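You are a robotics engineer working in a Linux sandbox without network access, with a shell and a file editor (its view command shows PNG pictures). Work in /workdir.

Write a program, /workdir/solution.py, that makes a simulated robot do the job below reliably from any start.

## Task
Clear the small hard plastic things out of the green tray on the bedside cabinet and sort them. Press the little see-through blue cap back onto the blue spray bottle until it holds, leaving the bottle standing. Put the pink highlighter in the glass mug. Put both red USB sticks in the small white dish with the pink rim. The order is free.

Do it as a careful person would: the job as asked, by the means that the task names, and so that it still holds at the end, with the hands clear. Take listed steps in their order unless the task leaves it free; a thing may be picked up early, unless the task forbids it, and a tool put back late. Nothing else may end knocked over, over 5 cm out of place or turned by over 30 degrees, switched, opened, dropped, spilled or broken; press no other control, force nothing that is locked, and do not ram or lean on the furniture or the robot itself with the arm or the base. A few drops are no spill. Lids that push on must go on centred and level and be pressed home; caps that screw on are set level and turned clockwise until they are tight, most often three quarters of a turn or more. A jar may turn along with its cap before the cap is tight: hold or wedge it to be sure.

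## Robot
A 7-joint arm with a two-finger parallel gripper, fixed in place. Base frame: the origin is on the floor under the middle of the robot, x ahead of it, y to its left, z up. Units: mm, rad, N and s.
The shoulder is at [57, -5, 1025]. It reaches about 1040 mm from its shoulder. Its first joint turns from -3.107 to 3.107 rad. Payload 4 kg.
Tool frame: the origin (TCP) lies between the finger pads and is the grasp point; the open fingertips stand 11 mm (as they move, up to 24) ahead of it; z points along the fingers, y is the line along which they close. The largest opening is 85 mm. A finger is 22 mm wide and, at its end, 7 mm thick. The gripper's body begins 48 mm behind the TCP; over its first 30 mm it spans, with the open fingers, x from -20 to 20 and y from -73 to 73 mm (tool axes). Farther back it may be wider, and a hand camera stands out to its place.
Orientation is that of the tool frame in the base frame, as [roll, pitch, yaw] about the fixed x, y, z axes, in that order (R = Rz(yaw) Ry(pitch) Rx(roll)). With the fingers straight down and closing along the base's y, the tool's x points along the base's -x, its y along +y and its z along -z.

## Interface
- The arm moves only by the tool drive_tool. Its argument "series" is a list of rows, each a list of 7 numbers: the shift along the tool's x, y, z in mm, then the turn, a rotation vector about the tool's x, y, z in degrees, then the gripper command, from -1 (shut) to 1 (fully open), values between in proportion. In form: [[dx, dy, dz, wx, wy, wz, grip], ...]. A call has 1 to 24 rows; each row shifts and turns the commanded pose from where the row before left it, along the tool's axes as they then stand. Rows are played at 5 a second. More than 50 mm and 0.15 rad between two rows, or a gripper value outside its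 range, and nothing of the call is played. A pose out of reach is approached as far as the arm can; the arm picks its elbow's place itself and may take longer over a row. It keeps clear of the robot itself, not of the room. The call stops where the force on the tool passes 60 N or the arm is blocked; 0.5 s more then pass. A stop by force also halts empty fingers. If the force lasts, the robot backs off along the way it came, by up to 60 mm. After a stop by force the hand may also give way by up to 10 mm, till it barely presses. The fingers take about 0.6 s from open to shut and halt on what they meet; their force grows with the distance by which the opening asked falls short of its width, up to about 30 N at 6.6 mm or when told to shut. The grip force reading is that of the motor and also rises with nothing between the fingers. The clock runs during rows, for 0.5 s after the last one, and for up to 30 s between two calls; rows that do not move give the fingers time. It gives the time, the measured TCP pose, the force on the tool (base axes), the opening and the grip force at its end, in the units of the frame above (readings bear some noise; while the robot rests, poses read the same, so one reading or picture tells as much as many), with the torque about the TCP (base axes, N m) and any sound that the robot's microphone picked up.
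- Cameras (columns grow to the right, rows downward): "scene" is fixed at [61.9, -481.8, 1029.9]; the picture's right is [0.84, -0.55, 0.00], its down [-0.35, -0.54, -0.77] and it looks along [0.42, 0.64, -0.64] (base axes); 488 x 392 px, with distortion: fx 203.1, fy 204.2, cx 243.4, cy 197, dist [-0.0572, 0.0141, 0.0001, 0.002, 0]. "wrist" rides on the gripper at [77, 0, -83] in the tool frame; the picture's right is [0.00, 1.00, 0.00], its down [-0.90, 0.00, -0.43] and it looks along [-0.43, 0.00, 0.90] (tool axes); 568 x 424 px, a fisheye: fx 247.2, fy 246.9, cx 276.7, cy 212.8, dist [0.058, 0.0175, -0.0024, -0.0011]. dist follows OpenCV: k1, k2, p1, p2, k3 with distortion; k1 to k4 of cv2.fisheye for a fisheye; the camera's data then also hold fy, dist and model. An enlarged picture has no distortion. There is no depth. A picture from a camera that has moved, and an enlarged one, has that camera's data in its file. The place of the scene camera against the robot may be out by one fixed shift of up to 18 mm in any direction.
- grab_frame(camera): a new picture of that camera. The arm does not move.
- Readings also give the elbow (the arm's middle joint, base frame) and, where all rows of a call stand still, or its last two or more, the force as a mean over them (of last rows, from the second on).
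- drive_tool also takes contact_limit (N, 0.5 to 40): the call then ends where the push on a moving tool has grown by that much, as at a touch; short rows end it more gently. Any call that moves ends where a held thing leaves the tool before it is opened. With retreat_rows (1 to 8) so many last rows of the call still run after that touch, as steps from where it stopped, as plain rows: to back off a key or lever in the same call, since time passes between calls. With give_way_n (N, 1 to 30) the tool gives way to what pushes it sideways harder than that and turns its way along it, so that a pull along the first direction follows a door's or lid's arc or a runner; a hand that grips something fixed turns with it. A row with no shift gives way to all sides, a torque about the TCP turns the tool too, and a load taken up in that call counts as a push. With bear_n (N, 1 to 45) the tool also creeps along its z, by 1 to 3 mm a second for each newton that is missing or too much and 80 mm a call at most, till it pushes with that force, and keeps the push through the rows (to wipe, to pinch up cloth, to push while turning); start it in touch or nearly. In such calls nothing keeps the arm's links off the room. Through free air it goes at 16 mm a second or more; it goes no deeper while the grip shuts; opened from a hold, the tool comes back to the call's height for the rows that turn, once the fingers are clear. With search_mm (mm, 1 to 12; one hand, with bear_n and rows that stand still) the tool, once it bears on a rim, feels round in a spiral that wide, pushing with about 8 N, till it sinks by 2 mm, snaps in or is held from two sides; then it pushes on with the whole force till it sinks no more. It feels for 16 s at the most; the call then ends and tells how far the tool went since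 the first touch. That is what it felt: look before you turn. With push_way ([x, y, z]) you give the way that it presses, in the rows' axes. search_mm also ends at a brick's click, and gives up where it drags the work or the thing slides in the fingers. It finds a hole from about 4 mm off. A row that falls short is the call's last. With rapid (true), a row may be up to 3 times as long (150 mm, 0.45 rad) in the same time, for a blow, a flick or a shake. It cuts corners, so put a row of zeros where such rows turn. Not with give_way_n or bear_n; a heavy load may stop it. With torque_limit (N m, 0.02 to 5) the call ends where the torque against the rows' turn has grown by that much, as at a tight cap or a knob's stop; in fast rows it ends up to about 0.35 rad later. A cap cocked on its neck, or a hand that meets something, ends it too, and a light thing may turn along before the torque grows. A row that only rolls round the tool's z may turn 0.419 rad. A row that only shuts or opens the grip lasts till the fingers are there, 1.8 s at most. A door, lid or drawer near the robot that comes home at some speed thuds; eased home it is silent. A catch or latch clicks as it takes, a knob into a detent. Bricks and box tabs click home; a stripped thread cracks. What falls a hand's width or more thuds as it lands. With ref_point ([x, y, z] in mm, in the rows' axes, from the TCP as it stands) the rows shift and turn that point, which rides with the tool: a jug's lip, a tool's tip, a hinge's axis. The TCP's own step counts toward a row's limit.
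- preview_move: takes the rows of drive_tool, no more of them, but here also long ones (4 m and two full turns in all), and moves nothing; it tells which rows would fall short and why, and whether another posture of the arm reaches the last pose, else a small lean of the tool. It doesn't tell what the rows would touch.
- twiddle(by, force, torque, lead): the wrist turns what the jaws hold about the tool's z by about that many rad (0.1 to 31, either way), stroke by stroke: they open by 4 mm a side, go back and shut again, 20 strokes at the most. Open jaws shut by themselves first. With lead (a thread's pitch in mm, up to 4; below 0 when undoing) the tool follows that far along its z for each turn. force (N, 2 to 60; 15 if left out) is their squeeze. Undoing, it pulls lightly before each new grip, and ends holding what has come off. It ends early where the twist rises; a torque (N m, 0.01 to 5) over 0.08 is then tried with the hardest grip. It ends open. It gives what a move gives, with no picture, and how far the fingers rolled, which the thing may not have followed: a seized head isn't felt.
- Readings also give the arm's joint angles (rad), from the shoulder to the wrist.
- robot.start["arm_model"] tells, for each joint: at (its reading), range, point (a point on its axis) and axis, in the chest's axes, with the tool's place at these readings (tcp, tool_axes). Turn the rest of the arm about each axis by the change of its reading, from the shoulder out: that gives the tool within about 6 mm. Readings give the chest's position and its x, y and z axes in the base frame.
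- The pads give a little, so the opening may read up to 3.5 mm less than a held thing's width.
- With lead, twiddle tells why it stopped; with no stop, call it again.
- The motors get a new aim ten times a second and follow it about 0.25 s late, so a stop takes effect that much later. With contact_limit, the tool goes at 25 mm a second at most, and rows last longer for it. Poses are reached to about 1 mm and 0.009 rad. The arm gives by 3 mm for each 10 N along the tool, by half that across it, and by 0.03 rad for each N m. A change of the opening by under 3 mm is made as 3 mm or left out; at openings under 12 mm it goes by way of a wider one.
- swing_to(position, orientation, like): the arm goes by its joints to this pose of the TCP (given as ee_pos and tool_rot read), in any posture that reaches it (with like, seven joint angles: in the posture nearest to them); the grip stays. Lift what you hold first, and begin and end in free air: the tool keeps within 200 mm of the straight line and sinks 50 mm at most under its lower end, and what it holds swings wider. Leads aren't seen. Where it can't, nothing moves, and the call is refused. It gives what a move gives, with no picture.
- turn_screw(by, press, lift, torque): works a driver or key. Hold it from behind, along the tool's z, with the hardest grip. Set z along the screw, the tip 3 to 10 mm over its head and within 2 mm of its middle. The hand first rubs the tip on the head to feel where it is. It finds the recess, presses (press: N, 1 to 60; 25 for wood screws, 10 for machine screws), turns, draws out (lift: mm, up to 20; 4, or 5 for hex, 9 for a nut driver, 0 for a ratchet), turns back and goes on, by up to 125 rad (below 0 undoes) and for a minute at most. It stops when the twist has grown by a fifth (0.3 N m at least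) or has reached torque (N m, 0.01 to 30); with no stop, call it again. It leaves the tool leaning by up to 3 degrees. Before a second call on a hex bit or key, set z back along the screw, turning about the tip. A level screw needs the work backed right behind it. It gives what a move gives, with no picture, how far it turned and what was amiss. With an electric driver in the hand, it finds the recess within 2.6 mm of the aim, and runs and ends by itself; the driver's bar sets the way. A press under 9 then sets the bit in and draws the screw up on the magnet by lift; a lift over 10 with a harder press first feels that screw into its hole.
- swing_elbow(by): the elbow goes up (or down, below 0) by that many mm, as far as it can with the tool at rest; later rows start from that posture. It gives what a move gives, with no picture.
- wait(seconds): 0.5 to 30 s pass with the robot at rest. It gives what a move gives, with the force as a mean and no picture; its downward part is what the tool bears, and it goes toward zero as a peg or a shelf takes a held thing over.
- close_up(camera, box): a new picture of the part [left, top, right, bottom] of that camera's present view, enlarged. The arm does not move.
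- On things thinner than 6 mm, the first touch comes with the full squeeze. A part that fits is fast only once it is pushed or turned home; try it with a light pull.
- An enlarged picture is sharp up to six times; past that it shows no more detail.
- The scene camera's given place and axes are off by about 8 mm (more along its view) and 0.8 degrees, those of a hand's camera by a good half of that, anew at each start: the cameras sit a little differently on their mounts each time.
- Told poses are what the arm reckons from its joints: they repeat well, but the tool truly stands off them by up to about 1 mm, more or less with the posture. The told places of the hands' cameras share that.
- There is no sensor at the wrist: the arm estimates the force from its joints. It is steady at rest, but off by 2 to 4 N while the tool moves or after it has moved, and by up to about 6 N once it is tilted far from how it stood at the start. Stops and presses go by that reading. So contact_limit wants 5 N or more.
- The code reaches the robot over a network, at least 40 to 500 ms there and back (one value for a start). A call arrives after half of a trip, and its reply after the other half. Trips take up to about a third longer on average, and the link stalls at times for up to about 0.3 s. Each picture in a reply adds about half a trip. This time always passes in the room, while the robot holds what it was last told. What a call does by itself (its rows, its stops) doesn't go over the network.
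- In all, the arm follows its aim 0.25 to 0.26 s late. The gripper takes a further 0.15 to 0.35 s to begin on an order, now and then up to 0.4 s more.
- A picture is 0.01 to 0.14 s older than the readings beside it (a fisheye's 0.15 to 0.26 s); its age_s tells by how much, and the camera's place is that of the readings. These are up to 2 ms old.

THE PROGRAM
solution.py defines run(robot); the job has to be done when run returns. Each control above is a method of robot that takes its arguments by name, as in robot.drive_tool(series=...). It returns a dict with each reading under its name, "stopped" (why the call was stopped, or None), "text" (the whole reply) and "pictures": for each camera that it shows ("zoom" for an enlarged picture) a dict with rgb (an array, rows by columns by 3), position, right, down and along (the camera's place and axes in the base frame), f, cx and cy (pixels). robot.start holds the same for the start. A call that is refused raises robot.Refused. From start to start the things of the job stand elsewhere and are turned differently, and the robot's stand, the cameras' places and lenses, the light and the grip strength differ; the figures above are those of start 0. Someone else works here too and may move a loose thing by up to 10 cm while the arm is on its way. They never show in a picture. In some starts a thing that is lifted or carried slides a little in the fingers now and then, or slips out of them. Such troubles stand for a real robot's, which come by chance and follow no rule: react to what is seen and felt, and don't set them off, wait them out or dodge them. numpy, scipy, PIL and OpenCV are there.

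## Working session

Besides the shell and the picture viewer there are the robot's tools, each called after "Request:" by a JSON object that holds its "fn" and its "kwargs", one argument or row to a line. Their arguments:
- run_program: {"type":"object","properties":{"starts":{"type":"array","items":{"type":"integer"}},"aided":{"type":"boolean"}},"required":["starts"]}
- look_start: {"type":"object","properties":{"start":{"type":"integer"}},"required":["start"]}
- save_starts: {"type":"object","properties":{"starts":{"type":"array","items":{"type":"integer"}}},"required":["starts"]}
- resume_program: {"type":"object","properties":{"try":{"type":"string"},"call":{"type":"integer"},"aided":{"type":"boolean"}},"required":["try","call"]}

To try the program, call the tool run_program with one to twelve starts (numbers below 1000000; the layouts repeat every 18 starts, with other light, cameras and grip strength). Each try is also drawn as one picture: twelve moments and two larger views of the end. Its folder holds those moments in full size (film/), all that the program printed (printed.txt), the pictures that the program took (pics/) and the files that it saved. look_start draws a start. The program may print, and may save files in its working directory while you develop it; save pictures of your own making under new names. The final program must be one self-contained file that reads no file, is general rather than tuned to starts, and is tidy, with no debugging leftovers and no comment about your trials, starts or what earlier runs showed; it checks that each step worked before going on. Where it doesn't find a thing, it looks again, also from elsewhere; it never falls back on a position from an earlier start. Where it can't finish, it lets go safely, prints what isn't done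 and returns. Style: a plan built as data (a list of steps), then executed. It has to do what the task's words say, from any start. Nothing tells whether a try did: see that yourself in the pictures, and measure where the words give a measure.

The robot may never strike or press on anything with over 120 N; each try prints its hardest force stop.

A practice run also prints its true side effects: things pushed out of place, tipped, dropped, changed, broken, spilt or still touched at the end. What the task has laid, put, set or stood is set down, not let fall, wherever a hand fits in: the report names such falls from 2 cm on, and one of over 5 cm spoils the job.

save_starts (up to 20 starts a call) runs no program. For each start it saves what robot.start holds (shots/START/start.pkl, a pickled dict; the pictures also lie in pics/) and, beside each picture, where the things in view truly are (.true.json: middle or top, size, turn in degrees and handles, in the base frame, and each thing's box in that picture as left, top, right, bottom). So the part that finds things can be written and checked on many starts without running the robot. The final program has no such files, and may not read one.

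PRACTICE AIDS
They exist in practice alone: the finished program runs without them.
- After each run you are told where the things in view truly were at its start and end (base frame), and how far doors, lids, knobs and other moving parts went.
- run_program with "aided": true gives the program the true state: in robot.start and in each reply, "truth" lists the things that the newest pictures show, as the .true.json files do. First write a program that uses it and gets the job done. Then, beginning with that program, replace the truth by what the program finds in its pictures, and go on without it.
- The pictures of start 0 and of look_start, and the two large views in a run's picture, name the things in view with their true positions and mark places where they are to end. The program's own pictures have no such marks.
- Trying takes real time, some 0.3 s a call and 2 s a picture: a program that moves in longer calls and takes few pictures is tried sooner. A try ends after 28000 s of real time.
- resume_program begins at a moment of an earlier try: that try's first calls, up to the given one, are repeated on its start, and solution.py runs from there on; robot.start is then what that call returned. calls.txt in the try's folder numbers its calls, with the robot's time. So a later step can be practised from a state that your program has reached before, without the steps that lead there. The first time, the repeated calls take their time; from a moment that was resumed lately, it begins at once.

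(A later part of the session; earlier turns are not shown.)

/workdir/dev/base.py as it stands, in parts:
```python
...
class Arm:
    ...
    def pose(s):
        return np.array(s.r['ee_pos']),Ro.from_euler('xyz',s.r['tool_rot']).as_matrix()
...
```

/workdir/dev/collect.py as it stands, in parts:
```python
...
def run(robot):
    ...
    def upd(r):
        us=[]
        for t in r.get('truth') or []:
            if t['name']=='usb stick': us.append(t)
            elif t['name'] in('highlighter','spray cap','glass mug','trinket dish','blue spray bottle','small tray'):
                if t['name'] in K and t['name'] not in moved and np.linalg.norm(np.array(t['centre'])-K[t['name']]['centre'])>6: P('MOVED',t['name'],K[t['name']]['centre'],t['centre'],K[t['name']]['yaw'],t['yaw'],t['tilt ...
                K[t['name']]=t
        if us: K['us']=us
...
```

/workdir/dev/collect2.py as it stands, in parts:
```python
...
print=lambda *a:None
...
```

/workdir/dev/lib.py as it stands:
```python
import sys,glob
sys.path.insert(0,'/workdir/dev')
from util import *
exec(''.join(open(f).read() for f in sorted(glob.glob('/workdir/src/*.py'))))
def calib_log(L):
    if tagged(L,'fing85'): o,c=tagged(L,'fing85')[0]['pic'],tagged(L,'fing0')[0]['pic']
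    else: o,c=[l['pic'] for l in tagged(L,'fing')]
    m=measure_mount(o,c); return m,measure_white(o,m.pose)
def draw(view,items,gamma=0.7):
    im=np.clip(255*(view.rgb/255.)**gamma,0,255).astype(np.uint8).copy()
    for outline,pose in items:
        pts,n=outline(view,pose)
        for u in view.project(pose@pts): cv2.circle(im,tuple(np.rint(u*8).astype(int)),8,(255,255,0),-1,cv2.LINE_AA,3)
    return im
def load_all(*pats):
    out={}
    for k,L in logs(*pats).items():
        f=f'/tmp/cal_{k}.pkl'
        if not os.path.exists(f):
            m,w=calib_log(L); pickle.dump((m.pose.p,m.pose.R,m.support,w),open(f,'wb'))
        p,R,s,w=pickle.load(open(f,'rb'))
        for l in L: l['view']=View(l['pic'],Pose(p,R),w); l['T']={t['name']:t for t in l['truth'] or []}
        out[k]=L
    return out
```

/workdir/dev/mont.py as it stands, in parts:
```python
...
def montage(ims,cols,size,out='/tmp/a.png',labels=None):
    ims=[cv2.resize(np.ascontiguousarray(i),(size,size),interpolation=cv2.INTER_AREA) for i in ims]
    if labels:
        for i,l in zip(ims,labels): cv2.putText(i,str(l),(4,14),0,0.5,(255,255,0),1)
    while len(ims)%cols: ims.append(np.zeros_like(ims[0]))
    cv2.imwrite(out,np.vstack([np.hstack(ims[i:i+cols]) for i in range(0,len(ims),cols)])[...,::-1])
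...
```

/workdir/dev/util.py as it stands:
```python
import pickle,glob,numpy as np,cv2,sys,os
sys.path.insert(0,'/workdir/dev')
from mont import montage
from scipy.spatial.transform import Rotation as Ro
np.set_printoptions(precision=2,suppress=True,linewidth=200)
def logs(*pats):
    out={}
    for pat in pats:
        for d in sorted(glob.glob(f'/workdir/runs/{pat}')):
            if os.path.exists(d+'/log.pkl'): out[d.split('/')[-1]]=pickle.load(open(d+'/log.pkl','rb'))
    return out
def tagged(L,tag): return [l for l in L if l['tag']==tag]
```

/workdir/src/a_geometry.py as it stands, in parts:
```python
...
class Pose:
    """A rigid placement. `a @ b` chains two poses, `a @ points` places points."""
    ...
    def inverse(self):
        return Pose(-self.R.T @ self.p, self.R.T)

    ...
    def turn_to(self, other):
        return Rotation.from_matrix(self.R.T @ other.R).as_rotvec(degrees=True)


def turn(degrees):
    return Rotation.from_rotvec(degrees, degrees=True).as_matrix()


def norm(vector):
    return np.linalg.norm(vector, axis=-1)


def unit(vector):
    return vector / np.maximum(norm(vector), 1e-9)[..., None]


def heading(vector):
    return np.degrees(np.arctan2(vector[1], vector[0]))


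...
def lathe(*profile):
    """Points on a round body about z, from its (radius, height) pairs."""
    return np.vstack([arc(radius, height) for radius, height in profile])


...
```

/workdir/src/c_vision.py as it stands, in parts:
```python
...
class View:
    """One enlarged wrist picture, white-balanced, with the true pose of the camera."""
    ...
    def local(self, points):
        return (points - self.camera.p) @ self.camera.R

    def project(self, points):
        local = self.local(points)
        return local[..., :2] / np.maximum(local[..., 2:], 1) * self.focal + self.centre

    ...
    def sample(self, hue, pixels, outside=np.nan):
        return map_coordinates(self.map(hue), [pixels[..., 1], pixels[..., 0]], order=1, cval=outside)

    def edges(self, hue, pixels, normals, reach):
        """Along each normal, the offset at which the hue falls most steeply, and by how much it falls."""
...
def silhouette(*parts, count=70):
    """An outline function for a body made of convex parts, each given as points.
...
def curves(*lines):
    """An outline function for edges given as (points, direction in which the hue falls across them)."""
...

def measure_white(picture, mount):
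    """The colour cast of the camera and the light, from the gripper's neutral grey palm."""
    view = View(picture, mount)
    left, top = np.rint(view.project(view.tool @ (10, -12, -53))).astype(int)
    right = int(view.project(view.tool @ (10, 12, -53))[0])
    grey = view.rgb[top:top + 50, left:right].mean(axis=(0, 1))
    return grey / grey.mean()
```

View /tmp/a.png

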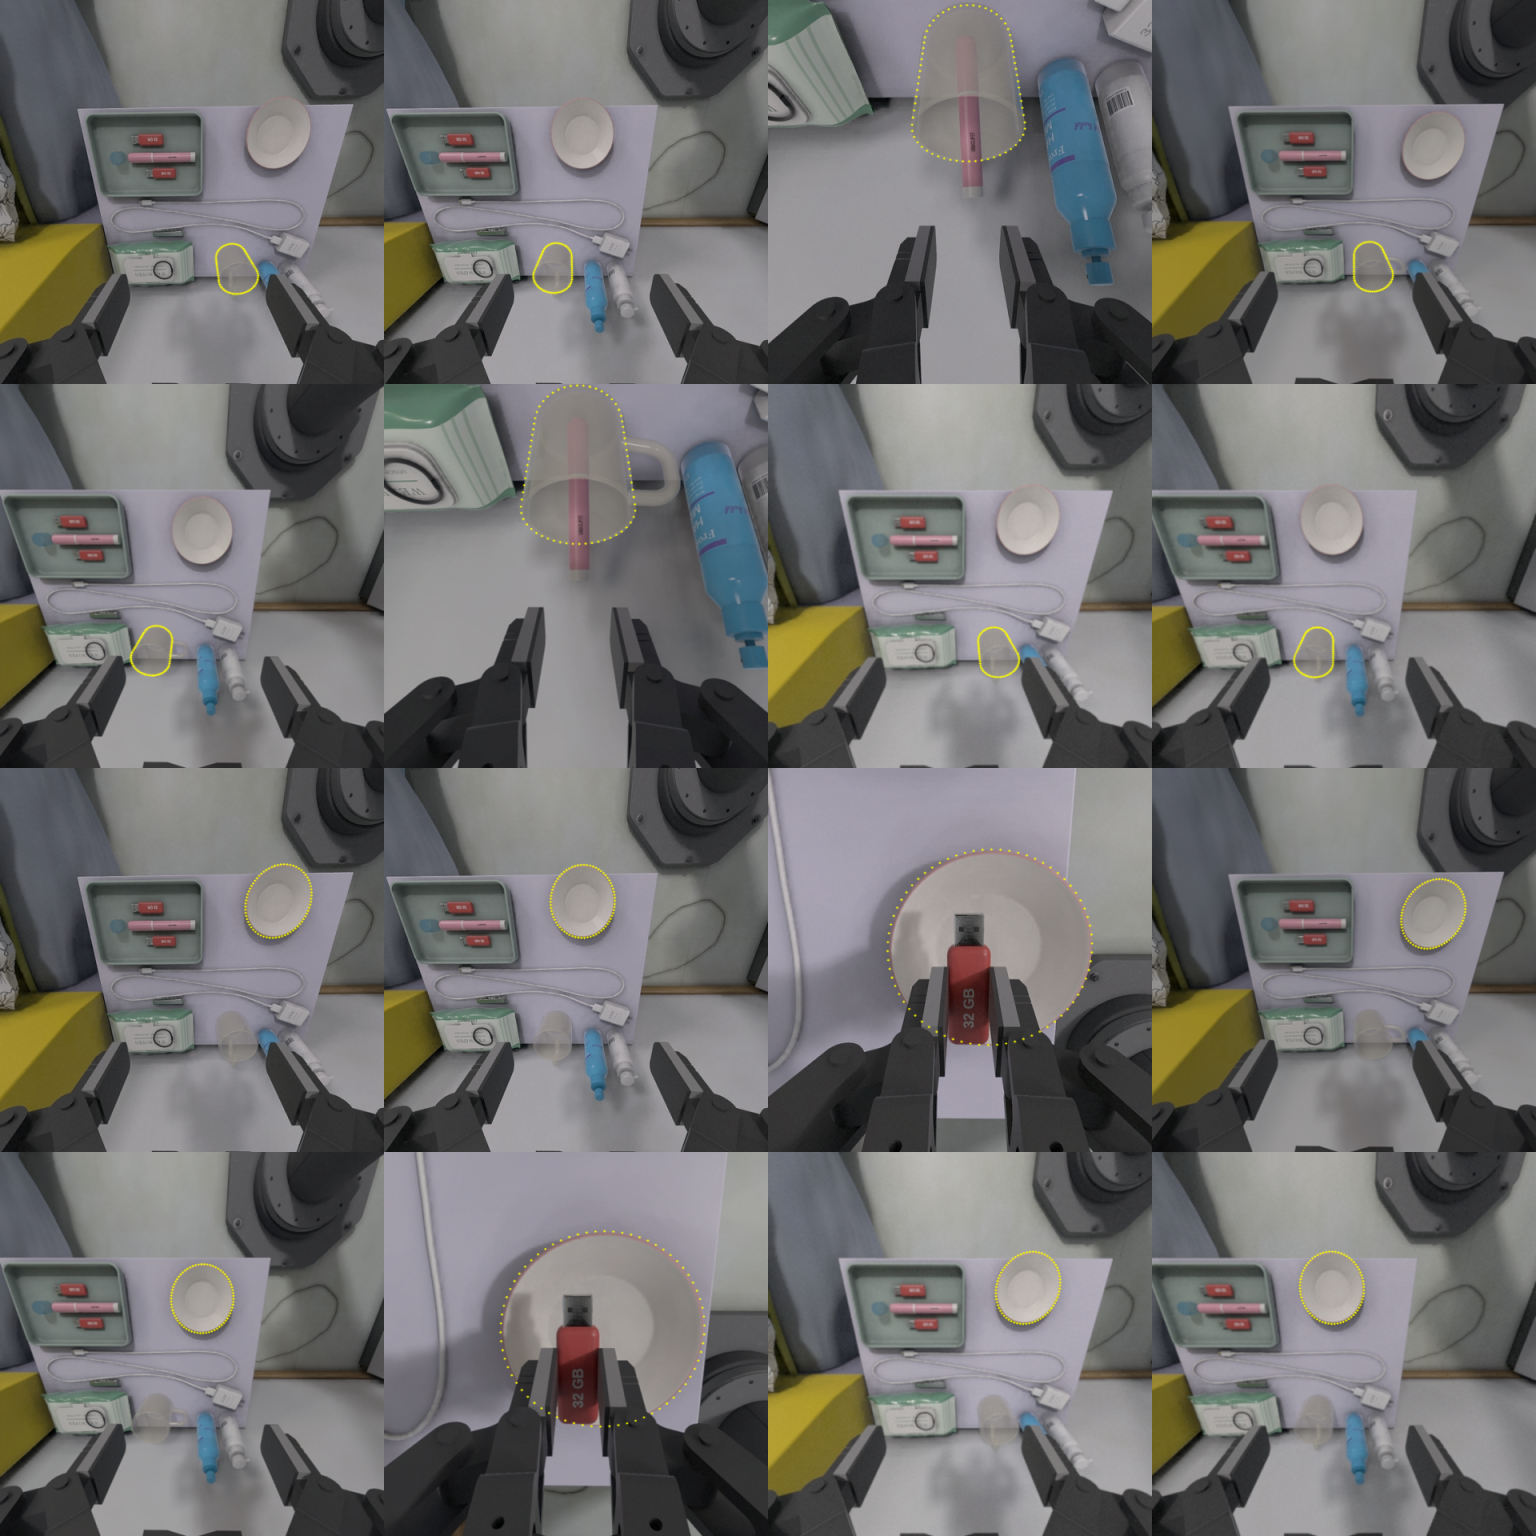

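```bash
cd /workdir; cat > /tmp/t.py <<'E'
import sys; sys.path.insert(0,'dev')
from lib import *
A=load_all('010_start1','010_start6','010_start17','010_start9')
ims=[]
for tag in ('caphover','capheld'):
  for k,L in A.items():
    v=tagged(L,tag)[0]['view']; c=v.project(v.tool@(0,0,18)); h=int(v.focal*0.2); x,y=c.astype(int)
    m=v.map('blue')[y-h:y+h,x-h:x+h]
    ims.append(cv2.applyColorMap(np.clip(m*330+30,0,255).astype(np.uint8),cv2.COLORMAP_TURBO)[...,::-1])
montage(ims,4,480,'/tmp/a.png')
L=A['010_start6']
for l in L:
    if 'trinket dish' in l['T']: print(l['tag'],l['T']['trinket dish']['centre'],l['T'].get('glass mug',{}).get('centre'),l['T'].get('glass mug',{}).get('yaw'))
E
python3 /tmp/t.py | uniq -f1
```

```text
look [500.0, 56.0, 484.0] [762.0, 141.0, 516.0] -135.0
dishdone [500.0, 58.0, 484.0] [762.0, 141.0, 516.0] -135.0<string>:262: RuntimeWarning: Mean of empty slice.
numpy/_core/_methods.py:136: RuntimeWarning: invalid value encountered in divide
  ret = um.true_divide(
/tmp/t.py:9: RuntimeWarning: invalid value encountered in cast
  ims.append(cv2.applyColorMap(np.clip(m*330+30,0,255).astype(np.uint8),cv2.COLORMAP_TURBO)[...,::-1])
```

View /tmp/a.png

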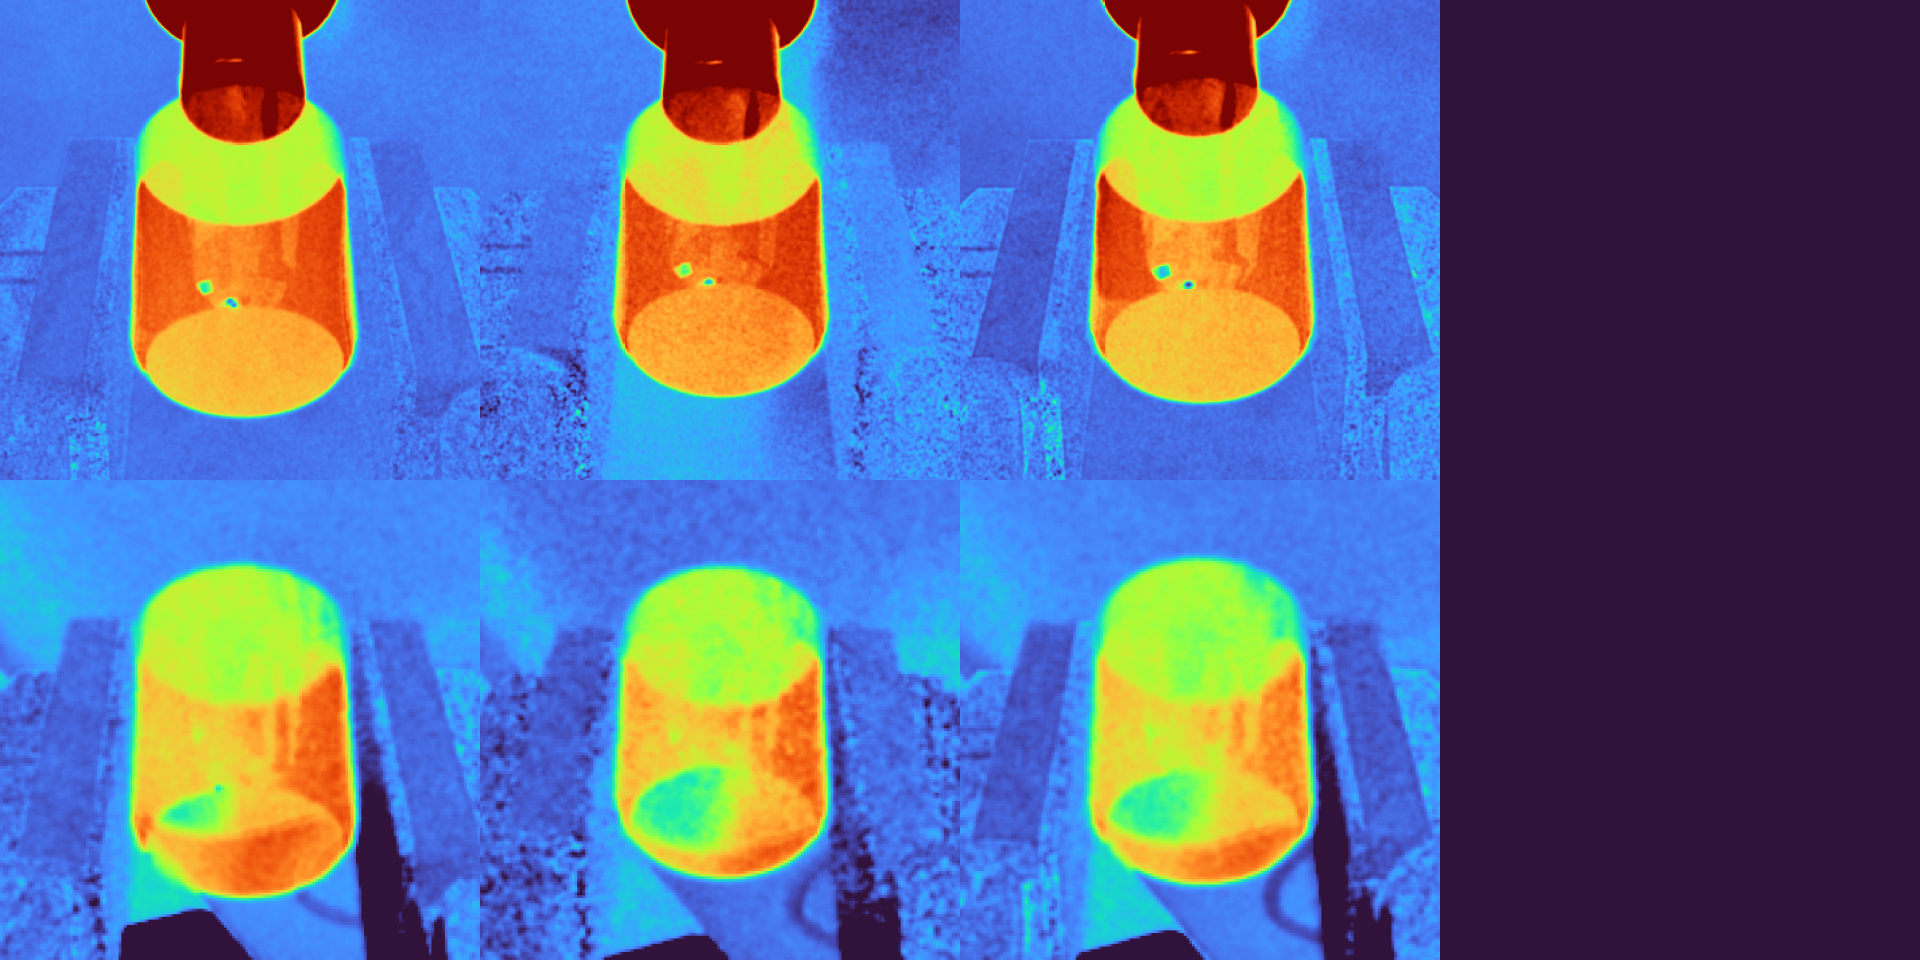

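```bash
cd /workdir; rm /tmp/cal_010_start9.pkl /tmp/cal_009_start0.pkl 2>/dev/null; sed -i 's/return m,measure_white(o,m.pose)/w=measure_white(o,m.pose); return m,(w if np.isfinite(w).all() else np.array([0.99,1.01,1.]))/' dev/lib.py; cat > /tmp/t.py <<'E'
import sys; sys.path.insert(0,'dev')
from lib import *
A=load_all('010_*','009_*')
def body(q): r0,r1,c,rt,h=q[:5]; return lathe((r0,0),(r1,h-c),(rt,h))
def arcs(q): rf,zf,rd,zd=q[5:]; return [(arc(rf,zf,115,245,30),-Z),(arc(rd,zd,-75,75,30),unit(-arc(1,0,-75,75,30)))]
q=np.array([12,11.7,1.3,10.6,26,11.3,0,10.5,25.5])
D=[]
for k,L in A.items():
    for l in tagged(L,'caphover')+tagged(L,'capheld'):
        t=l['T'].get('spray cap')
        if not t or t['tilt']>1: continue
        v=l['view']; D.append((k,l['tag'],v,Pose(np.array(t['centre'])-13*Z,turn(heading(v.tool.R[:,0])*Z))))
for it in range(5):
    rows=[];rhs=[];N=len(q)+4*len(D); ims=[]
    for n,(k,tag,v,g) in enumerate(D):
        S=[(v,silhouette(body(q))),(v,curves(*arcs(q)))]
        f=fit(S,'blue',0.04,g,(3,3,3,0,3,0),(2,1,0.5,0.4)); pose=f.pose
        if it==4: print(k,tag,g.inverse()@pose.p,g.turn_to(pose)[1].round(2),'%.2f'%f.support,v.tool.inverse()@pose.p); ims.append(draw(v,[(s[1],pose) for s in S]))
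        sc=v.focal/v.local(pose@(0,0,13))[2]
        for j,(_,ol) in enumerate(S):
            pts,nr=ol(v,pose); px=v.project(pose@pts); off,fall=v.edges('blue',px,nr,max(sc*0.4,2)); ok=fall>0.04
            h=(lambda q,pose:(v.project(pose@body(q))@nr[ok].T).max(0)/sc) if j==0 else (lambda q,pose:np.sum(v.project(pose@np.vstack([a[0] for a in arcs(q)]))*nr,1)[ok]/sc)
            J=np.zeros((ok.sum(),N)); h0=h(q,pose)
            for i in range(len(q)): J[:,i]=(h(q+0.03*np.eye(len(q))[i],pose)-h(q-0.03*np.eye(len(q))[i],pose))/0.06
            for i in range(3): J[:,len(q)+4*n+i]=(h(q,pose+0.05*np.eye(3)[i])-h0)/0.05
            J[:,len(q)+4*n+3]=(h(q,pose@Pose((0,0,0),turn(0.1*Y)))-h0)/0.1
            r=off[ok]/sc; w=1/np.sqrt(1+(r/0.1)**2)*(1 if tag=='caphover' else 0.5); rows.append(J*w[:,None]); rhs.append(r*w)
        P=np.zeros((4,N)); P[:,len(q)+4*n:len(q)+4*n+4]=np.eye(4)*0.4; rows.append(P); rhs.append(-0.4*np.r_[pose.p-g.p,g.turn_to(pose)[1]])
    J=np.vstack(rows); r=np.concatenate(rhs); d=np.linalg.solve(J.T@J+0.001*np.eye(N),J.T@r); q+=d[:len(q)]; print(q,np.median(abs(r)))
montage([i[100:500,80:480] for i in ims[:8]],4,480,'/tmp/a.png')
E
python3 /tmp/t.py 2>&1 | grep -v -i warn
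```

```text
  ret = um.true_divide(
[11.62 11.61  1.54 10.89 25.47 11.8  -0.36 10.32 25.95] 0.045288035270197514
[11.31 11.57  2.66 10.78 25.28 11.88 -0.44  9.85 26.2 ] 0.042930983483981944
[11.27 11.46  3.17 10.23 25.84 11.85 -0.16  9.63 26.5 ] 0.04413575865877616
[11.49 11.23  2.7  10.   26.15 11.86 -0.05  9.56 26.62] 0.04342241658530724
010_start1 caphover [-0.7  -0.6   1.14] -0.04 0.82 [ 1.12  0.06 31.72]
010_start1 capheld [-0.3  -1.49  0.54] 0.01 0.81 [ 1.48 -0.07 31.6 ]
010_start10 caphover [-0.62 -0.67  0.32] 0.02 0.79 [ 1.35  0.04 31.66]
010_start10 capheld [ 0.23 -0.83 -0.13] -0.37 0.85 [ 1.72 -0.08 31.56]
010_start11 caphover [-0.73  0.29  0.67] -0.04 0.77 [ 2.45 -0.02 32.17]
010_start11 capheld [-0.48  0.23 -0.08] -0.32 0.74 [ 2.87  0.01 32.01]
010_start12 caphover [-0.23  0.53  0.86] 1.14 0.78 [ 5.63 -0.1  40.98]
010_start12 capheld [0.52 0.31 1.42] 0.48 0.69 [ 6.28 -0.19 40.38]
010_start17 caphover [ 0.99 -0.58 -1.1 ] -0.11 0.81 [ 2.64 -0.07 31.77]
010_start17 capheld [ 2.33 -0.02 -1.2 ] -0.92 0.85 [ 3.   -0.13 31.67]
010_start2 caphover [-0.46 -1.66  0.64] 0.65 0.77 [ 2.15 -0.   31.16]
010_start2 capheld [-0.23 -1.03  0.22] 0.33 0.56 [ 2.81 -0.2  30.62]
010_start3 caphover [ 0.06 -0.41 -0.23] -0.09 0.70 [ 3.96  0.07 32.02]
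010_start3 capheld [1.17 0.26 0.  ] -0.81 0.83 [ 4.14 -0.22 31.57]
010_start4 caphover [-0.76  0.3   0.52] 0.43 0.82 [ 1.74 -0.11 31.55]
010_start4 capheld [ 0.06 -0.15  0.76] -0.25 0.82 [ 1.85 -0.11 31.47]
010_start5 caphover [ 0.14 -1.   -0.07] 0.49 0.79 [ 1.83 -0.08 31.21]
010_start5 capheld [-0.15 -0.98 -0.78] 0.38 0.66 [ 2.02 -0.06 31.2 ]
010_start6 caphover [ 2.24 -0.46  1.57] -1.11 0.21 [ 0.75 -0.04 27.8 ]
010_start6 capheld [ 2.21 -0.41  1.52] 2.75 0.26 [ 0.37 -0.13 28.18]
010_start7 capheld [-0.23 -0.11 -0.12] -0.58 0.82 [ 3.07 -0.01 30.92]
010_start9 caphover [0.33 0.01 0.06] 0.69 0.80 [ 1.98  0.01 31.36]
010_start9 capheld [0.49 0.36 0.4 ] -0.16 0.81 [ 2.08 -0.01 31.22]
009_start0 caphover [-0.35 -0.63  0.12] 0.15 0.84 [ 1.63 -0.05 32.1 ]
009_start0 capheld [ 0.13 -0.3  -0.72] -0.33 0.76 [ 1.94 -0.11 31.97]
009_start8 caphover [-0.55 -0.42 -0.19] -0.24 0.76 [ 1.08  0.04 31.99]
009_start8 capheld [ 0.45 -0.12 -0.36] -0.97 0.71 [ 1.83 -0.03 31.48]
[11.61 11.1   2.45  9.84 26.34 11.84  0.05  9.53 26.66] 0.03800063867229185
```

View /tmp/a.png

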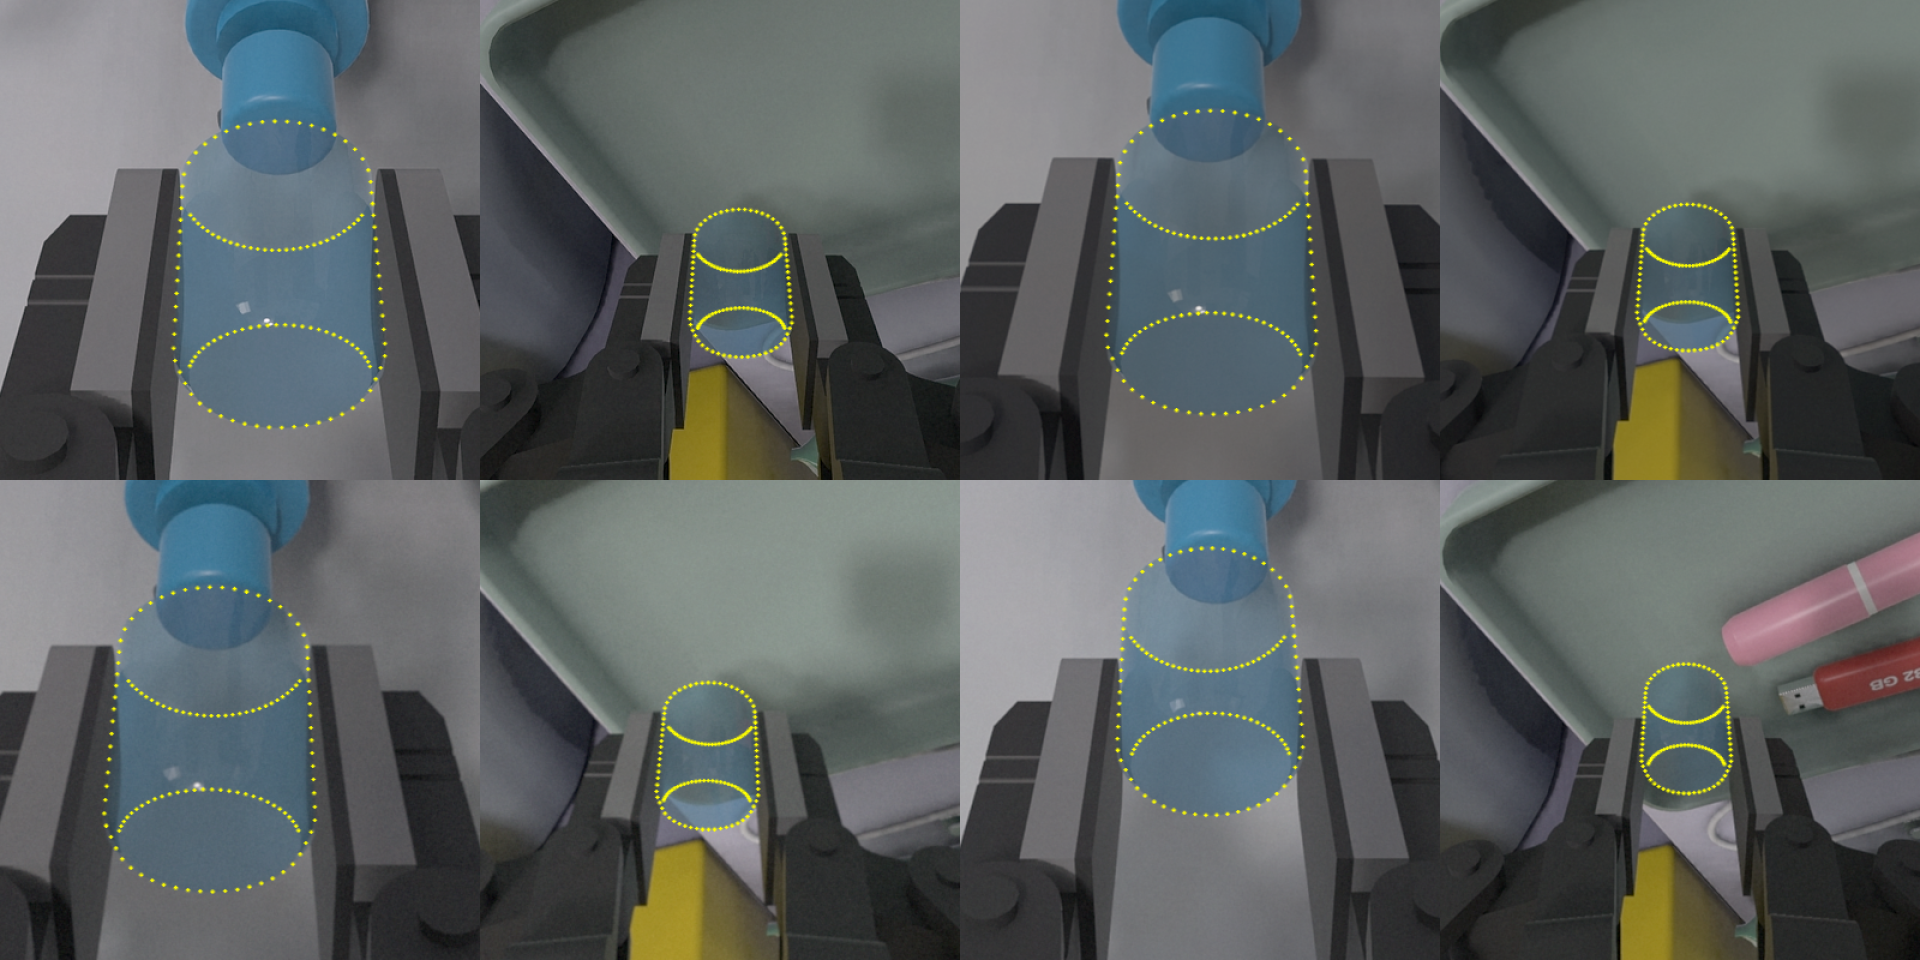

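```bash
cd /workdir; cat > /tmp/t.py <<'E'
import sys; sys.path.insert(0,'dev')
from lib import *
A=load_all('010_*','009_*','011_*')
from collections import defaultdict
S=defaultdict(list)
for k,L in A.items():
    for l in L:
        t=l['view'].tool; w=t@(0,0,-309.5); q=np.array(l['r']['joint angles'])
        yaw=heading(t.R[:,1])+90; win=(yaw-heading(w)-180)%360
        S[l['tag']].append(np.r_[q,win,np.degrees(np.pi+q[6])-win,norm(w-(57,-5,1025))])
np.set_printoptions(precision=1,linewidth=220)
for t in ('look','over','pen','mugnear','mugover','usb','dish','cap','caphover','cal'):
    a=np.array(S[t]); print(t.ljust(9),a.min(0),a.max(0))
s=pickle.load(open('shots/0/start.pkl','rb')); print(s['arm_model']); print({k:v for k,v in s['pictures']['wrist'].items() if k!='rgb'})
np.set_printoptions(precision=3)
for k,L in A.items():
    if not k.startswith('011'): continue
    v=tagged(L,'fing0')[0]['view']; rgb=tagged(L,'fing0')[0]['pic']['rgb']; out=[]
    for P in ([(11,y,z) for y in np.r_[2:4.6:.25,-4.5:-1.9:.25] for z in np.arange(-11,17,.4)],[(15,y,z) for y in np.r_[7:14:.4,-14:-7:.4] for z in np.arange(-33,-24,.4)]):
        u=np.rint(v.project(v.tool@np.array(P))).astype(int); c=rgb[u[:,1],u[:,0]].mean(0); out.append((c.mean().round(),c/c.mean()))
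    print(k,out,calib_log(L)[1])
E
python3 /tmp/t.py 2>&1 | grep -v -i warn | cut -c1-1500
```

```text
look      [ -0.1   0.5   0.1   2.   -0.1   0.6  -2.8  19.    0.2 388.2] [  0.4   0.5   0.2   2.1  -0.    0.6  -2.4  33.4   8.8 408.5]
over      [ -0.1   0.7   0.    0.8  -0.1   0.7  -2.6  31.5   0.1 479.6] [  0.3   1.1   0.1   1.8  -0.    1.2  -2.3  49.1   3.  681. ]
pen       [  0.4   1.4   0.5   1.5   0.4  -0.5  -2.  122.6 -63.9 426.4] [  0.8   1.5   0.8   2.    0.7   0.1  -1.8 136.2 -49.2 557. ]
mugnear   [ -0.6   1.2  -0.7   1.5  -0.2  -0.2  -2.3  44.4   2.6 442.9] [ -0.4   1.3  -0.6   1.9   0.2   0.1  -1.8  54.7  27.  546.3]
mugover   [ -0.5   1.2  -0.7   1.3  -0.3  -0.2  -2.3  38.4   6.8 489.9] [ -0.2   1.3  -0.5   1.7   0.1   0.2  -1.9  48.7  28.4 595.7]
usb       [ -0.4   1.2  -0.3   0.9   0.4   0.1  -1.6 134.2 -53.4 498.3] [ -0.    1.5   0.1   1.7   1.1   0.7  -1.  154.3 -15.  667.9]
dish      [  0.2   1.2   0.1   1.6   0.3  -0.4  -2.3 106.7 -61.1 377.1] [  0.9   1.3   0.5   2.1   0.9   0.2  -1.3 132.4 -25.  528.9]
cap       [ -0.6   1.3  -0.3   0.7  -0.5   0.2  -2.7  29.2 -10.2 563. ] [ -0.1   1.5   0.1   1.4   0.4   0.7  -2.1  40.1  26.3 691.6]
caphover  [  0.1   0.9  -0.2   1.   -0.5   0.2  -2.7  24.1  -5.5 455.4] [  0.4   1.2   0.1   1.8   0.1   0.7  -2.1  32.9  24.7 656.2]
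cal       [ -1.1   1.   -0.7   0.3  -0.3  -0.3  -2.3  31.2 -42.7 436.5] [  0.6   1.6   0.6   1.9   0.7   1.5   0.4 208.2  22.9 727.3]
{'at': [-0.50004, 0.86952, 0.21223, 1.45456, -0.21712, 0.84003, -2.35532], 'range': [[-3.05433, 3.05433], [-2.19911, 2.19911], [-3.05433, 3.05433], [0.03491, 2.53073], [-3.05433, 3.05433], [-2.04204, 2.04204], [-3.05433, 3.05433]], 'point': [[60.0, 0.0, -128.4], [57.4, -4.7, 0.0], [195.4, -87.4, 135.7], [340.2, -159.4, 270.4], [453.8, -264.1, 130.4], [509.8, -319.7, 59.7], [509.9, -319.7, -107.7]], 'axis': [[0.0, 0.0, 1.0], [0.4795, 0.8775, 0.0], [-0.6705, 0.3664, -0.6452], [0.588, 0.7927, -0.1609], [-0.5272, 0.5264, 0.6671], [0.7064, 0.7079, -0.0004], [-0.0001, 0.0006, 1.0]], 'slides': [False, False, False, False, False, False, False], 'tcp': [509.9, -319.8, -249.8], 'tool_axes': [[-1.0, -0.0019, -0.0001], [-0.0019, 1.0, -0.0006], [0.0001, -0.0006, -1.0]]}
{'position': array([ 433.2, -319.8,  858.4]), 'right': array([-0.,  1., -0.]), 'down': array([0.9, 0. , 0.4]), 'along': array([ 0.4,  0. , -0.9]), 'f': 247.2, 'cx': 276.7, 'cy': 212.8, 'fy': 246.9, 'dist': array([ 0.1,  0. , -0. , -0. ]), 'model': 'fisheye', 'age_s': 0.201}
011_start10 [(np.float64(80.0), array([0.941, 0.987, 1.073])), (np.float64(28.0), array([0.926, 0.987, 1.087]))] [0.934 0.987 1.078]
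011_start12 [(np.float64(92.0), array([0.978, 1.013, 1.009])), (np.float64(33.0), array([0.976, 1.011, 1.013]))] [0.967 1.019 1.014]
011_start17 [(np.float64(86.0), array([0.935, 0.993, 1.072])), (np.float64(32.0), array([0.919, 0.991, 1.09 ]))] [0.924 0.995 1.081]
011_start2 [(np.float64(98.0), array([0.986, 1.006, 1.008])), (np.float64(35.0), array([0.989, 1.008, 1.003]))] [0.991 1.007 1.002]
011_start4 [(np.float64(117.0), array([0.987, 1.011, 1.001])), (np.float64(44.0), array([0.986, 1.012, 1.002]))] [0.987 1.017 0.996]
011_start5 [(np.float64(93.0), array([1.004, 1.003, 0.993])), (np.float64(33.0), array([1.008, 1.   , 0.992]))] [1.013 1.005 0.982]
011_start7 [(np.float64(80.0), array([1.053, 1.009, 0.937])), (np.float64(28.0), array([1.064, 1.013, 0.923]))] [1.055 1.012 0.934]
011_start8 [(np.float64(101.0), array([1.031, 1.013, 0.956])), (np.float64(37.0), array([1.034, 1.013, 0.953]))] [1.034 1.016 0.95 ]
```

```bash
cd /workdir; python3 - <<'E'
s=open('src/c_vision.py').read()
a=s.index("def measure_white")
s=s[:a]+'''def measure_white(shut, mount):
    """The colour cast of the camera and the light, from the neutral grey sides of the shut pads."""
    view = View(shut, mount)
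    spots = np.array(list(product([11], (-4, -3, -2, 2, 3, 4), range(-10, 17))))
    column, row = np.rint(view.project(view.tool @ spots)).astype(int).T
    grey = view.rgb[row, column].mean(axis=0)
    return grey / grey.mean()


'''
open('src/c_vision.py','w').write(s)
s=open('dev/lib.py').read()
s=s.replace("w=measure_white(o,m.pose); return m,(w if np.isfinite(w).all() else np.array([0.99,1.01,1.]))","return m,measure_white(c,m.pose)")
open('dev/lib.py','w').write(s)
E
rm /tmp/cal_*; cat > /tmp/t.py <<'E'
import sys; sys.path.insert(0,'dev')
from lib import *
A=load_all('010_*','009_*')
ims=[]
for k,L in A.items():
    v=tagged(L,'over')[0]['view']; c=np.array(tagged(L,'over')[0]['T']['highlighter']['centre']); c[2]=472
    g=np.arange(-600,600,3.); G=c+np.stack(np.broadcast_arrays(g[None,:],g[:,None],0),-1)
    px=v.project(G); f=lambda h:gaussian_filter(v.sample(h,px,0),1)
    li,bl,lt=f('lilac'),f('blue'),f('light')
    m=(li>0.07)&(bl<0.22)&(f('red')<0.15); ref=np.percentile(lt[m&(norm(G-c)<250)],75); m2=m&(lt>0.6*ref)
    m3=cv2.morphologyEx(m2.astype(np.uint8),cv2.MORPH_OPEN,np.ones((2,2),np.uint8)); m3=cv2.morphologyEx(m3,cv2.MORPH_CLOSE,np.ones((5,5),np.uint8))
    n,lab,st,_=cv2.connectedComponentsWithStats(m3); b=1+st[1:,4].argmax()
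    r=cv2.minAreaRect(np.argwhere(lab==b)[:,::-1].astype(np.float32)); print(k,np.array(r[1])*3,round(r[2],1),round(ref,2), turn(45*Z)@np.r_[(np.array(r[0])*3-600),0])
    im=np.dstack([m*120,m2*120,(lab==b)*255]).astype(np.uint8); cv2.polylines(im,[cv2.boxPoints(r).astype(int)],True,(255,255,0)); ims.append(im)
montage(ims,7,270,'/tmp/a.png')
print(pickle.load(open('shots/0/start.pkl','rb')).keys())
E
python3 /tmp/t.py 2>&1 | grep -v -i warn | cut -c1-1500
```

```text
010_start1 [356.38 479.42] 45.0 0.46 [-95.46 106.07   0.  ]
010_start10 [358.5  481.54] 45.0 0.44 [-94.4  102.88   0.  ]
010_start11 [358.11 483.55] 45.6 0.56 [-92.98 105.37   0.  ]
010_start12 [358.5  481.54] 45.0 0.58 [-92.28 105.01   0.  ]
010_start17 [356.38 479.42] 45.0 0.54 [-95.46 101.82   0.  ]
010_start2 [356.99 477.4 ] 45.9 0.5 [-96.11 106.02   0.  ]
010_start3 [356.38 477.3 ] 45.0 0.56 [-96.52 103.94   0.  ]
010_start4 [356.38 481.54] 45.0 0.7 [-94.4  103.94   0.  ]
010_start5 [358.5  481.54] 45.0 0.54 [-96.52 102.88   0.  ]
010_start6 [354.6  479.58] 45.7 0.55 [-95.25 100.73   0.  ]
010_start7 [356.38 479.42] 45.0 0.46 [-93.34 103.94   0.  ]
010_start9 [356.38 481.54] 45.0 0.46 [-92.28 103.94   0.  ]
009_start0 [356.38 481.54] 45.0 0.46 [-94.4  103.94   0.  ]
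009_start8 [360.62 481.54] 45.0 0.54 [-94.4  101.82   0.  ]
dict_keys(['stopped', 'text', 'clock', 'ee_pos', 'tool_rot', 'wrist_force', 'torque', 'gripper_width', 'gripper_force', 'joint angles', 'elbow', 'chest position', 'chest axes', 'pictures', 'arm_model'])
```

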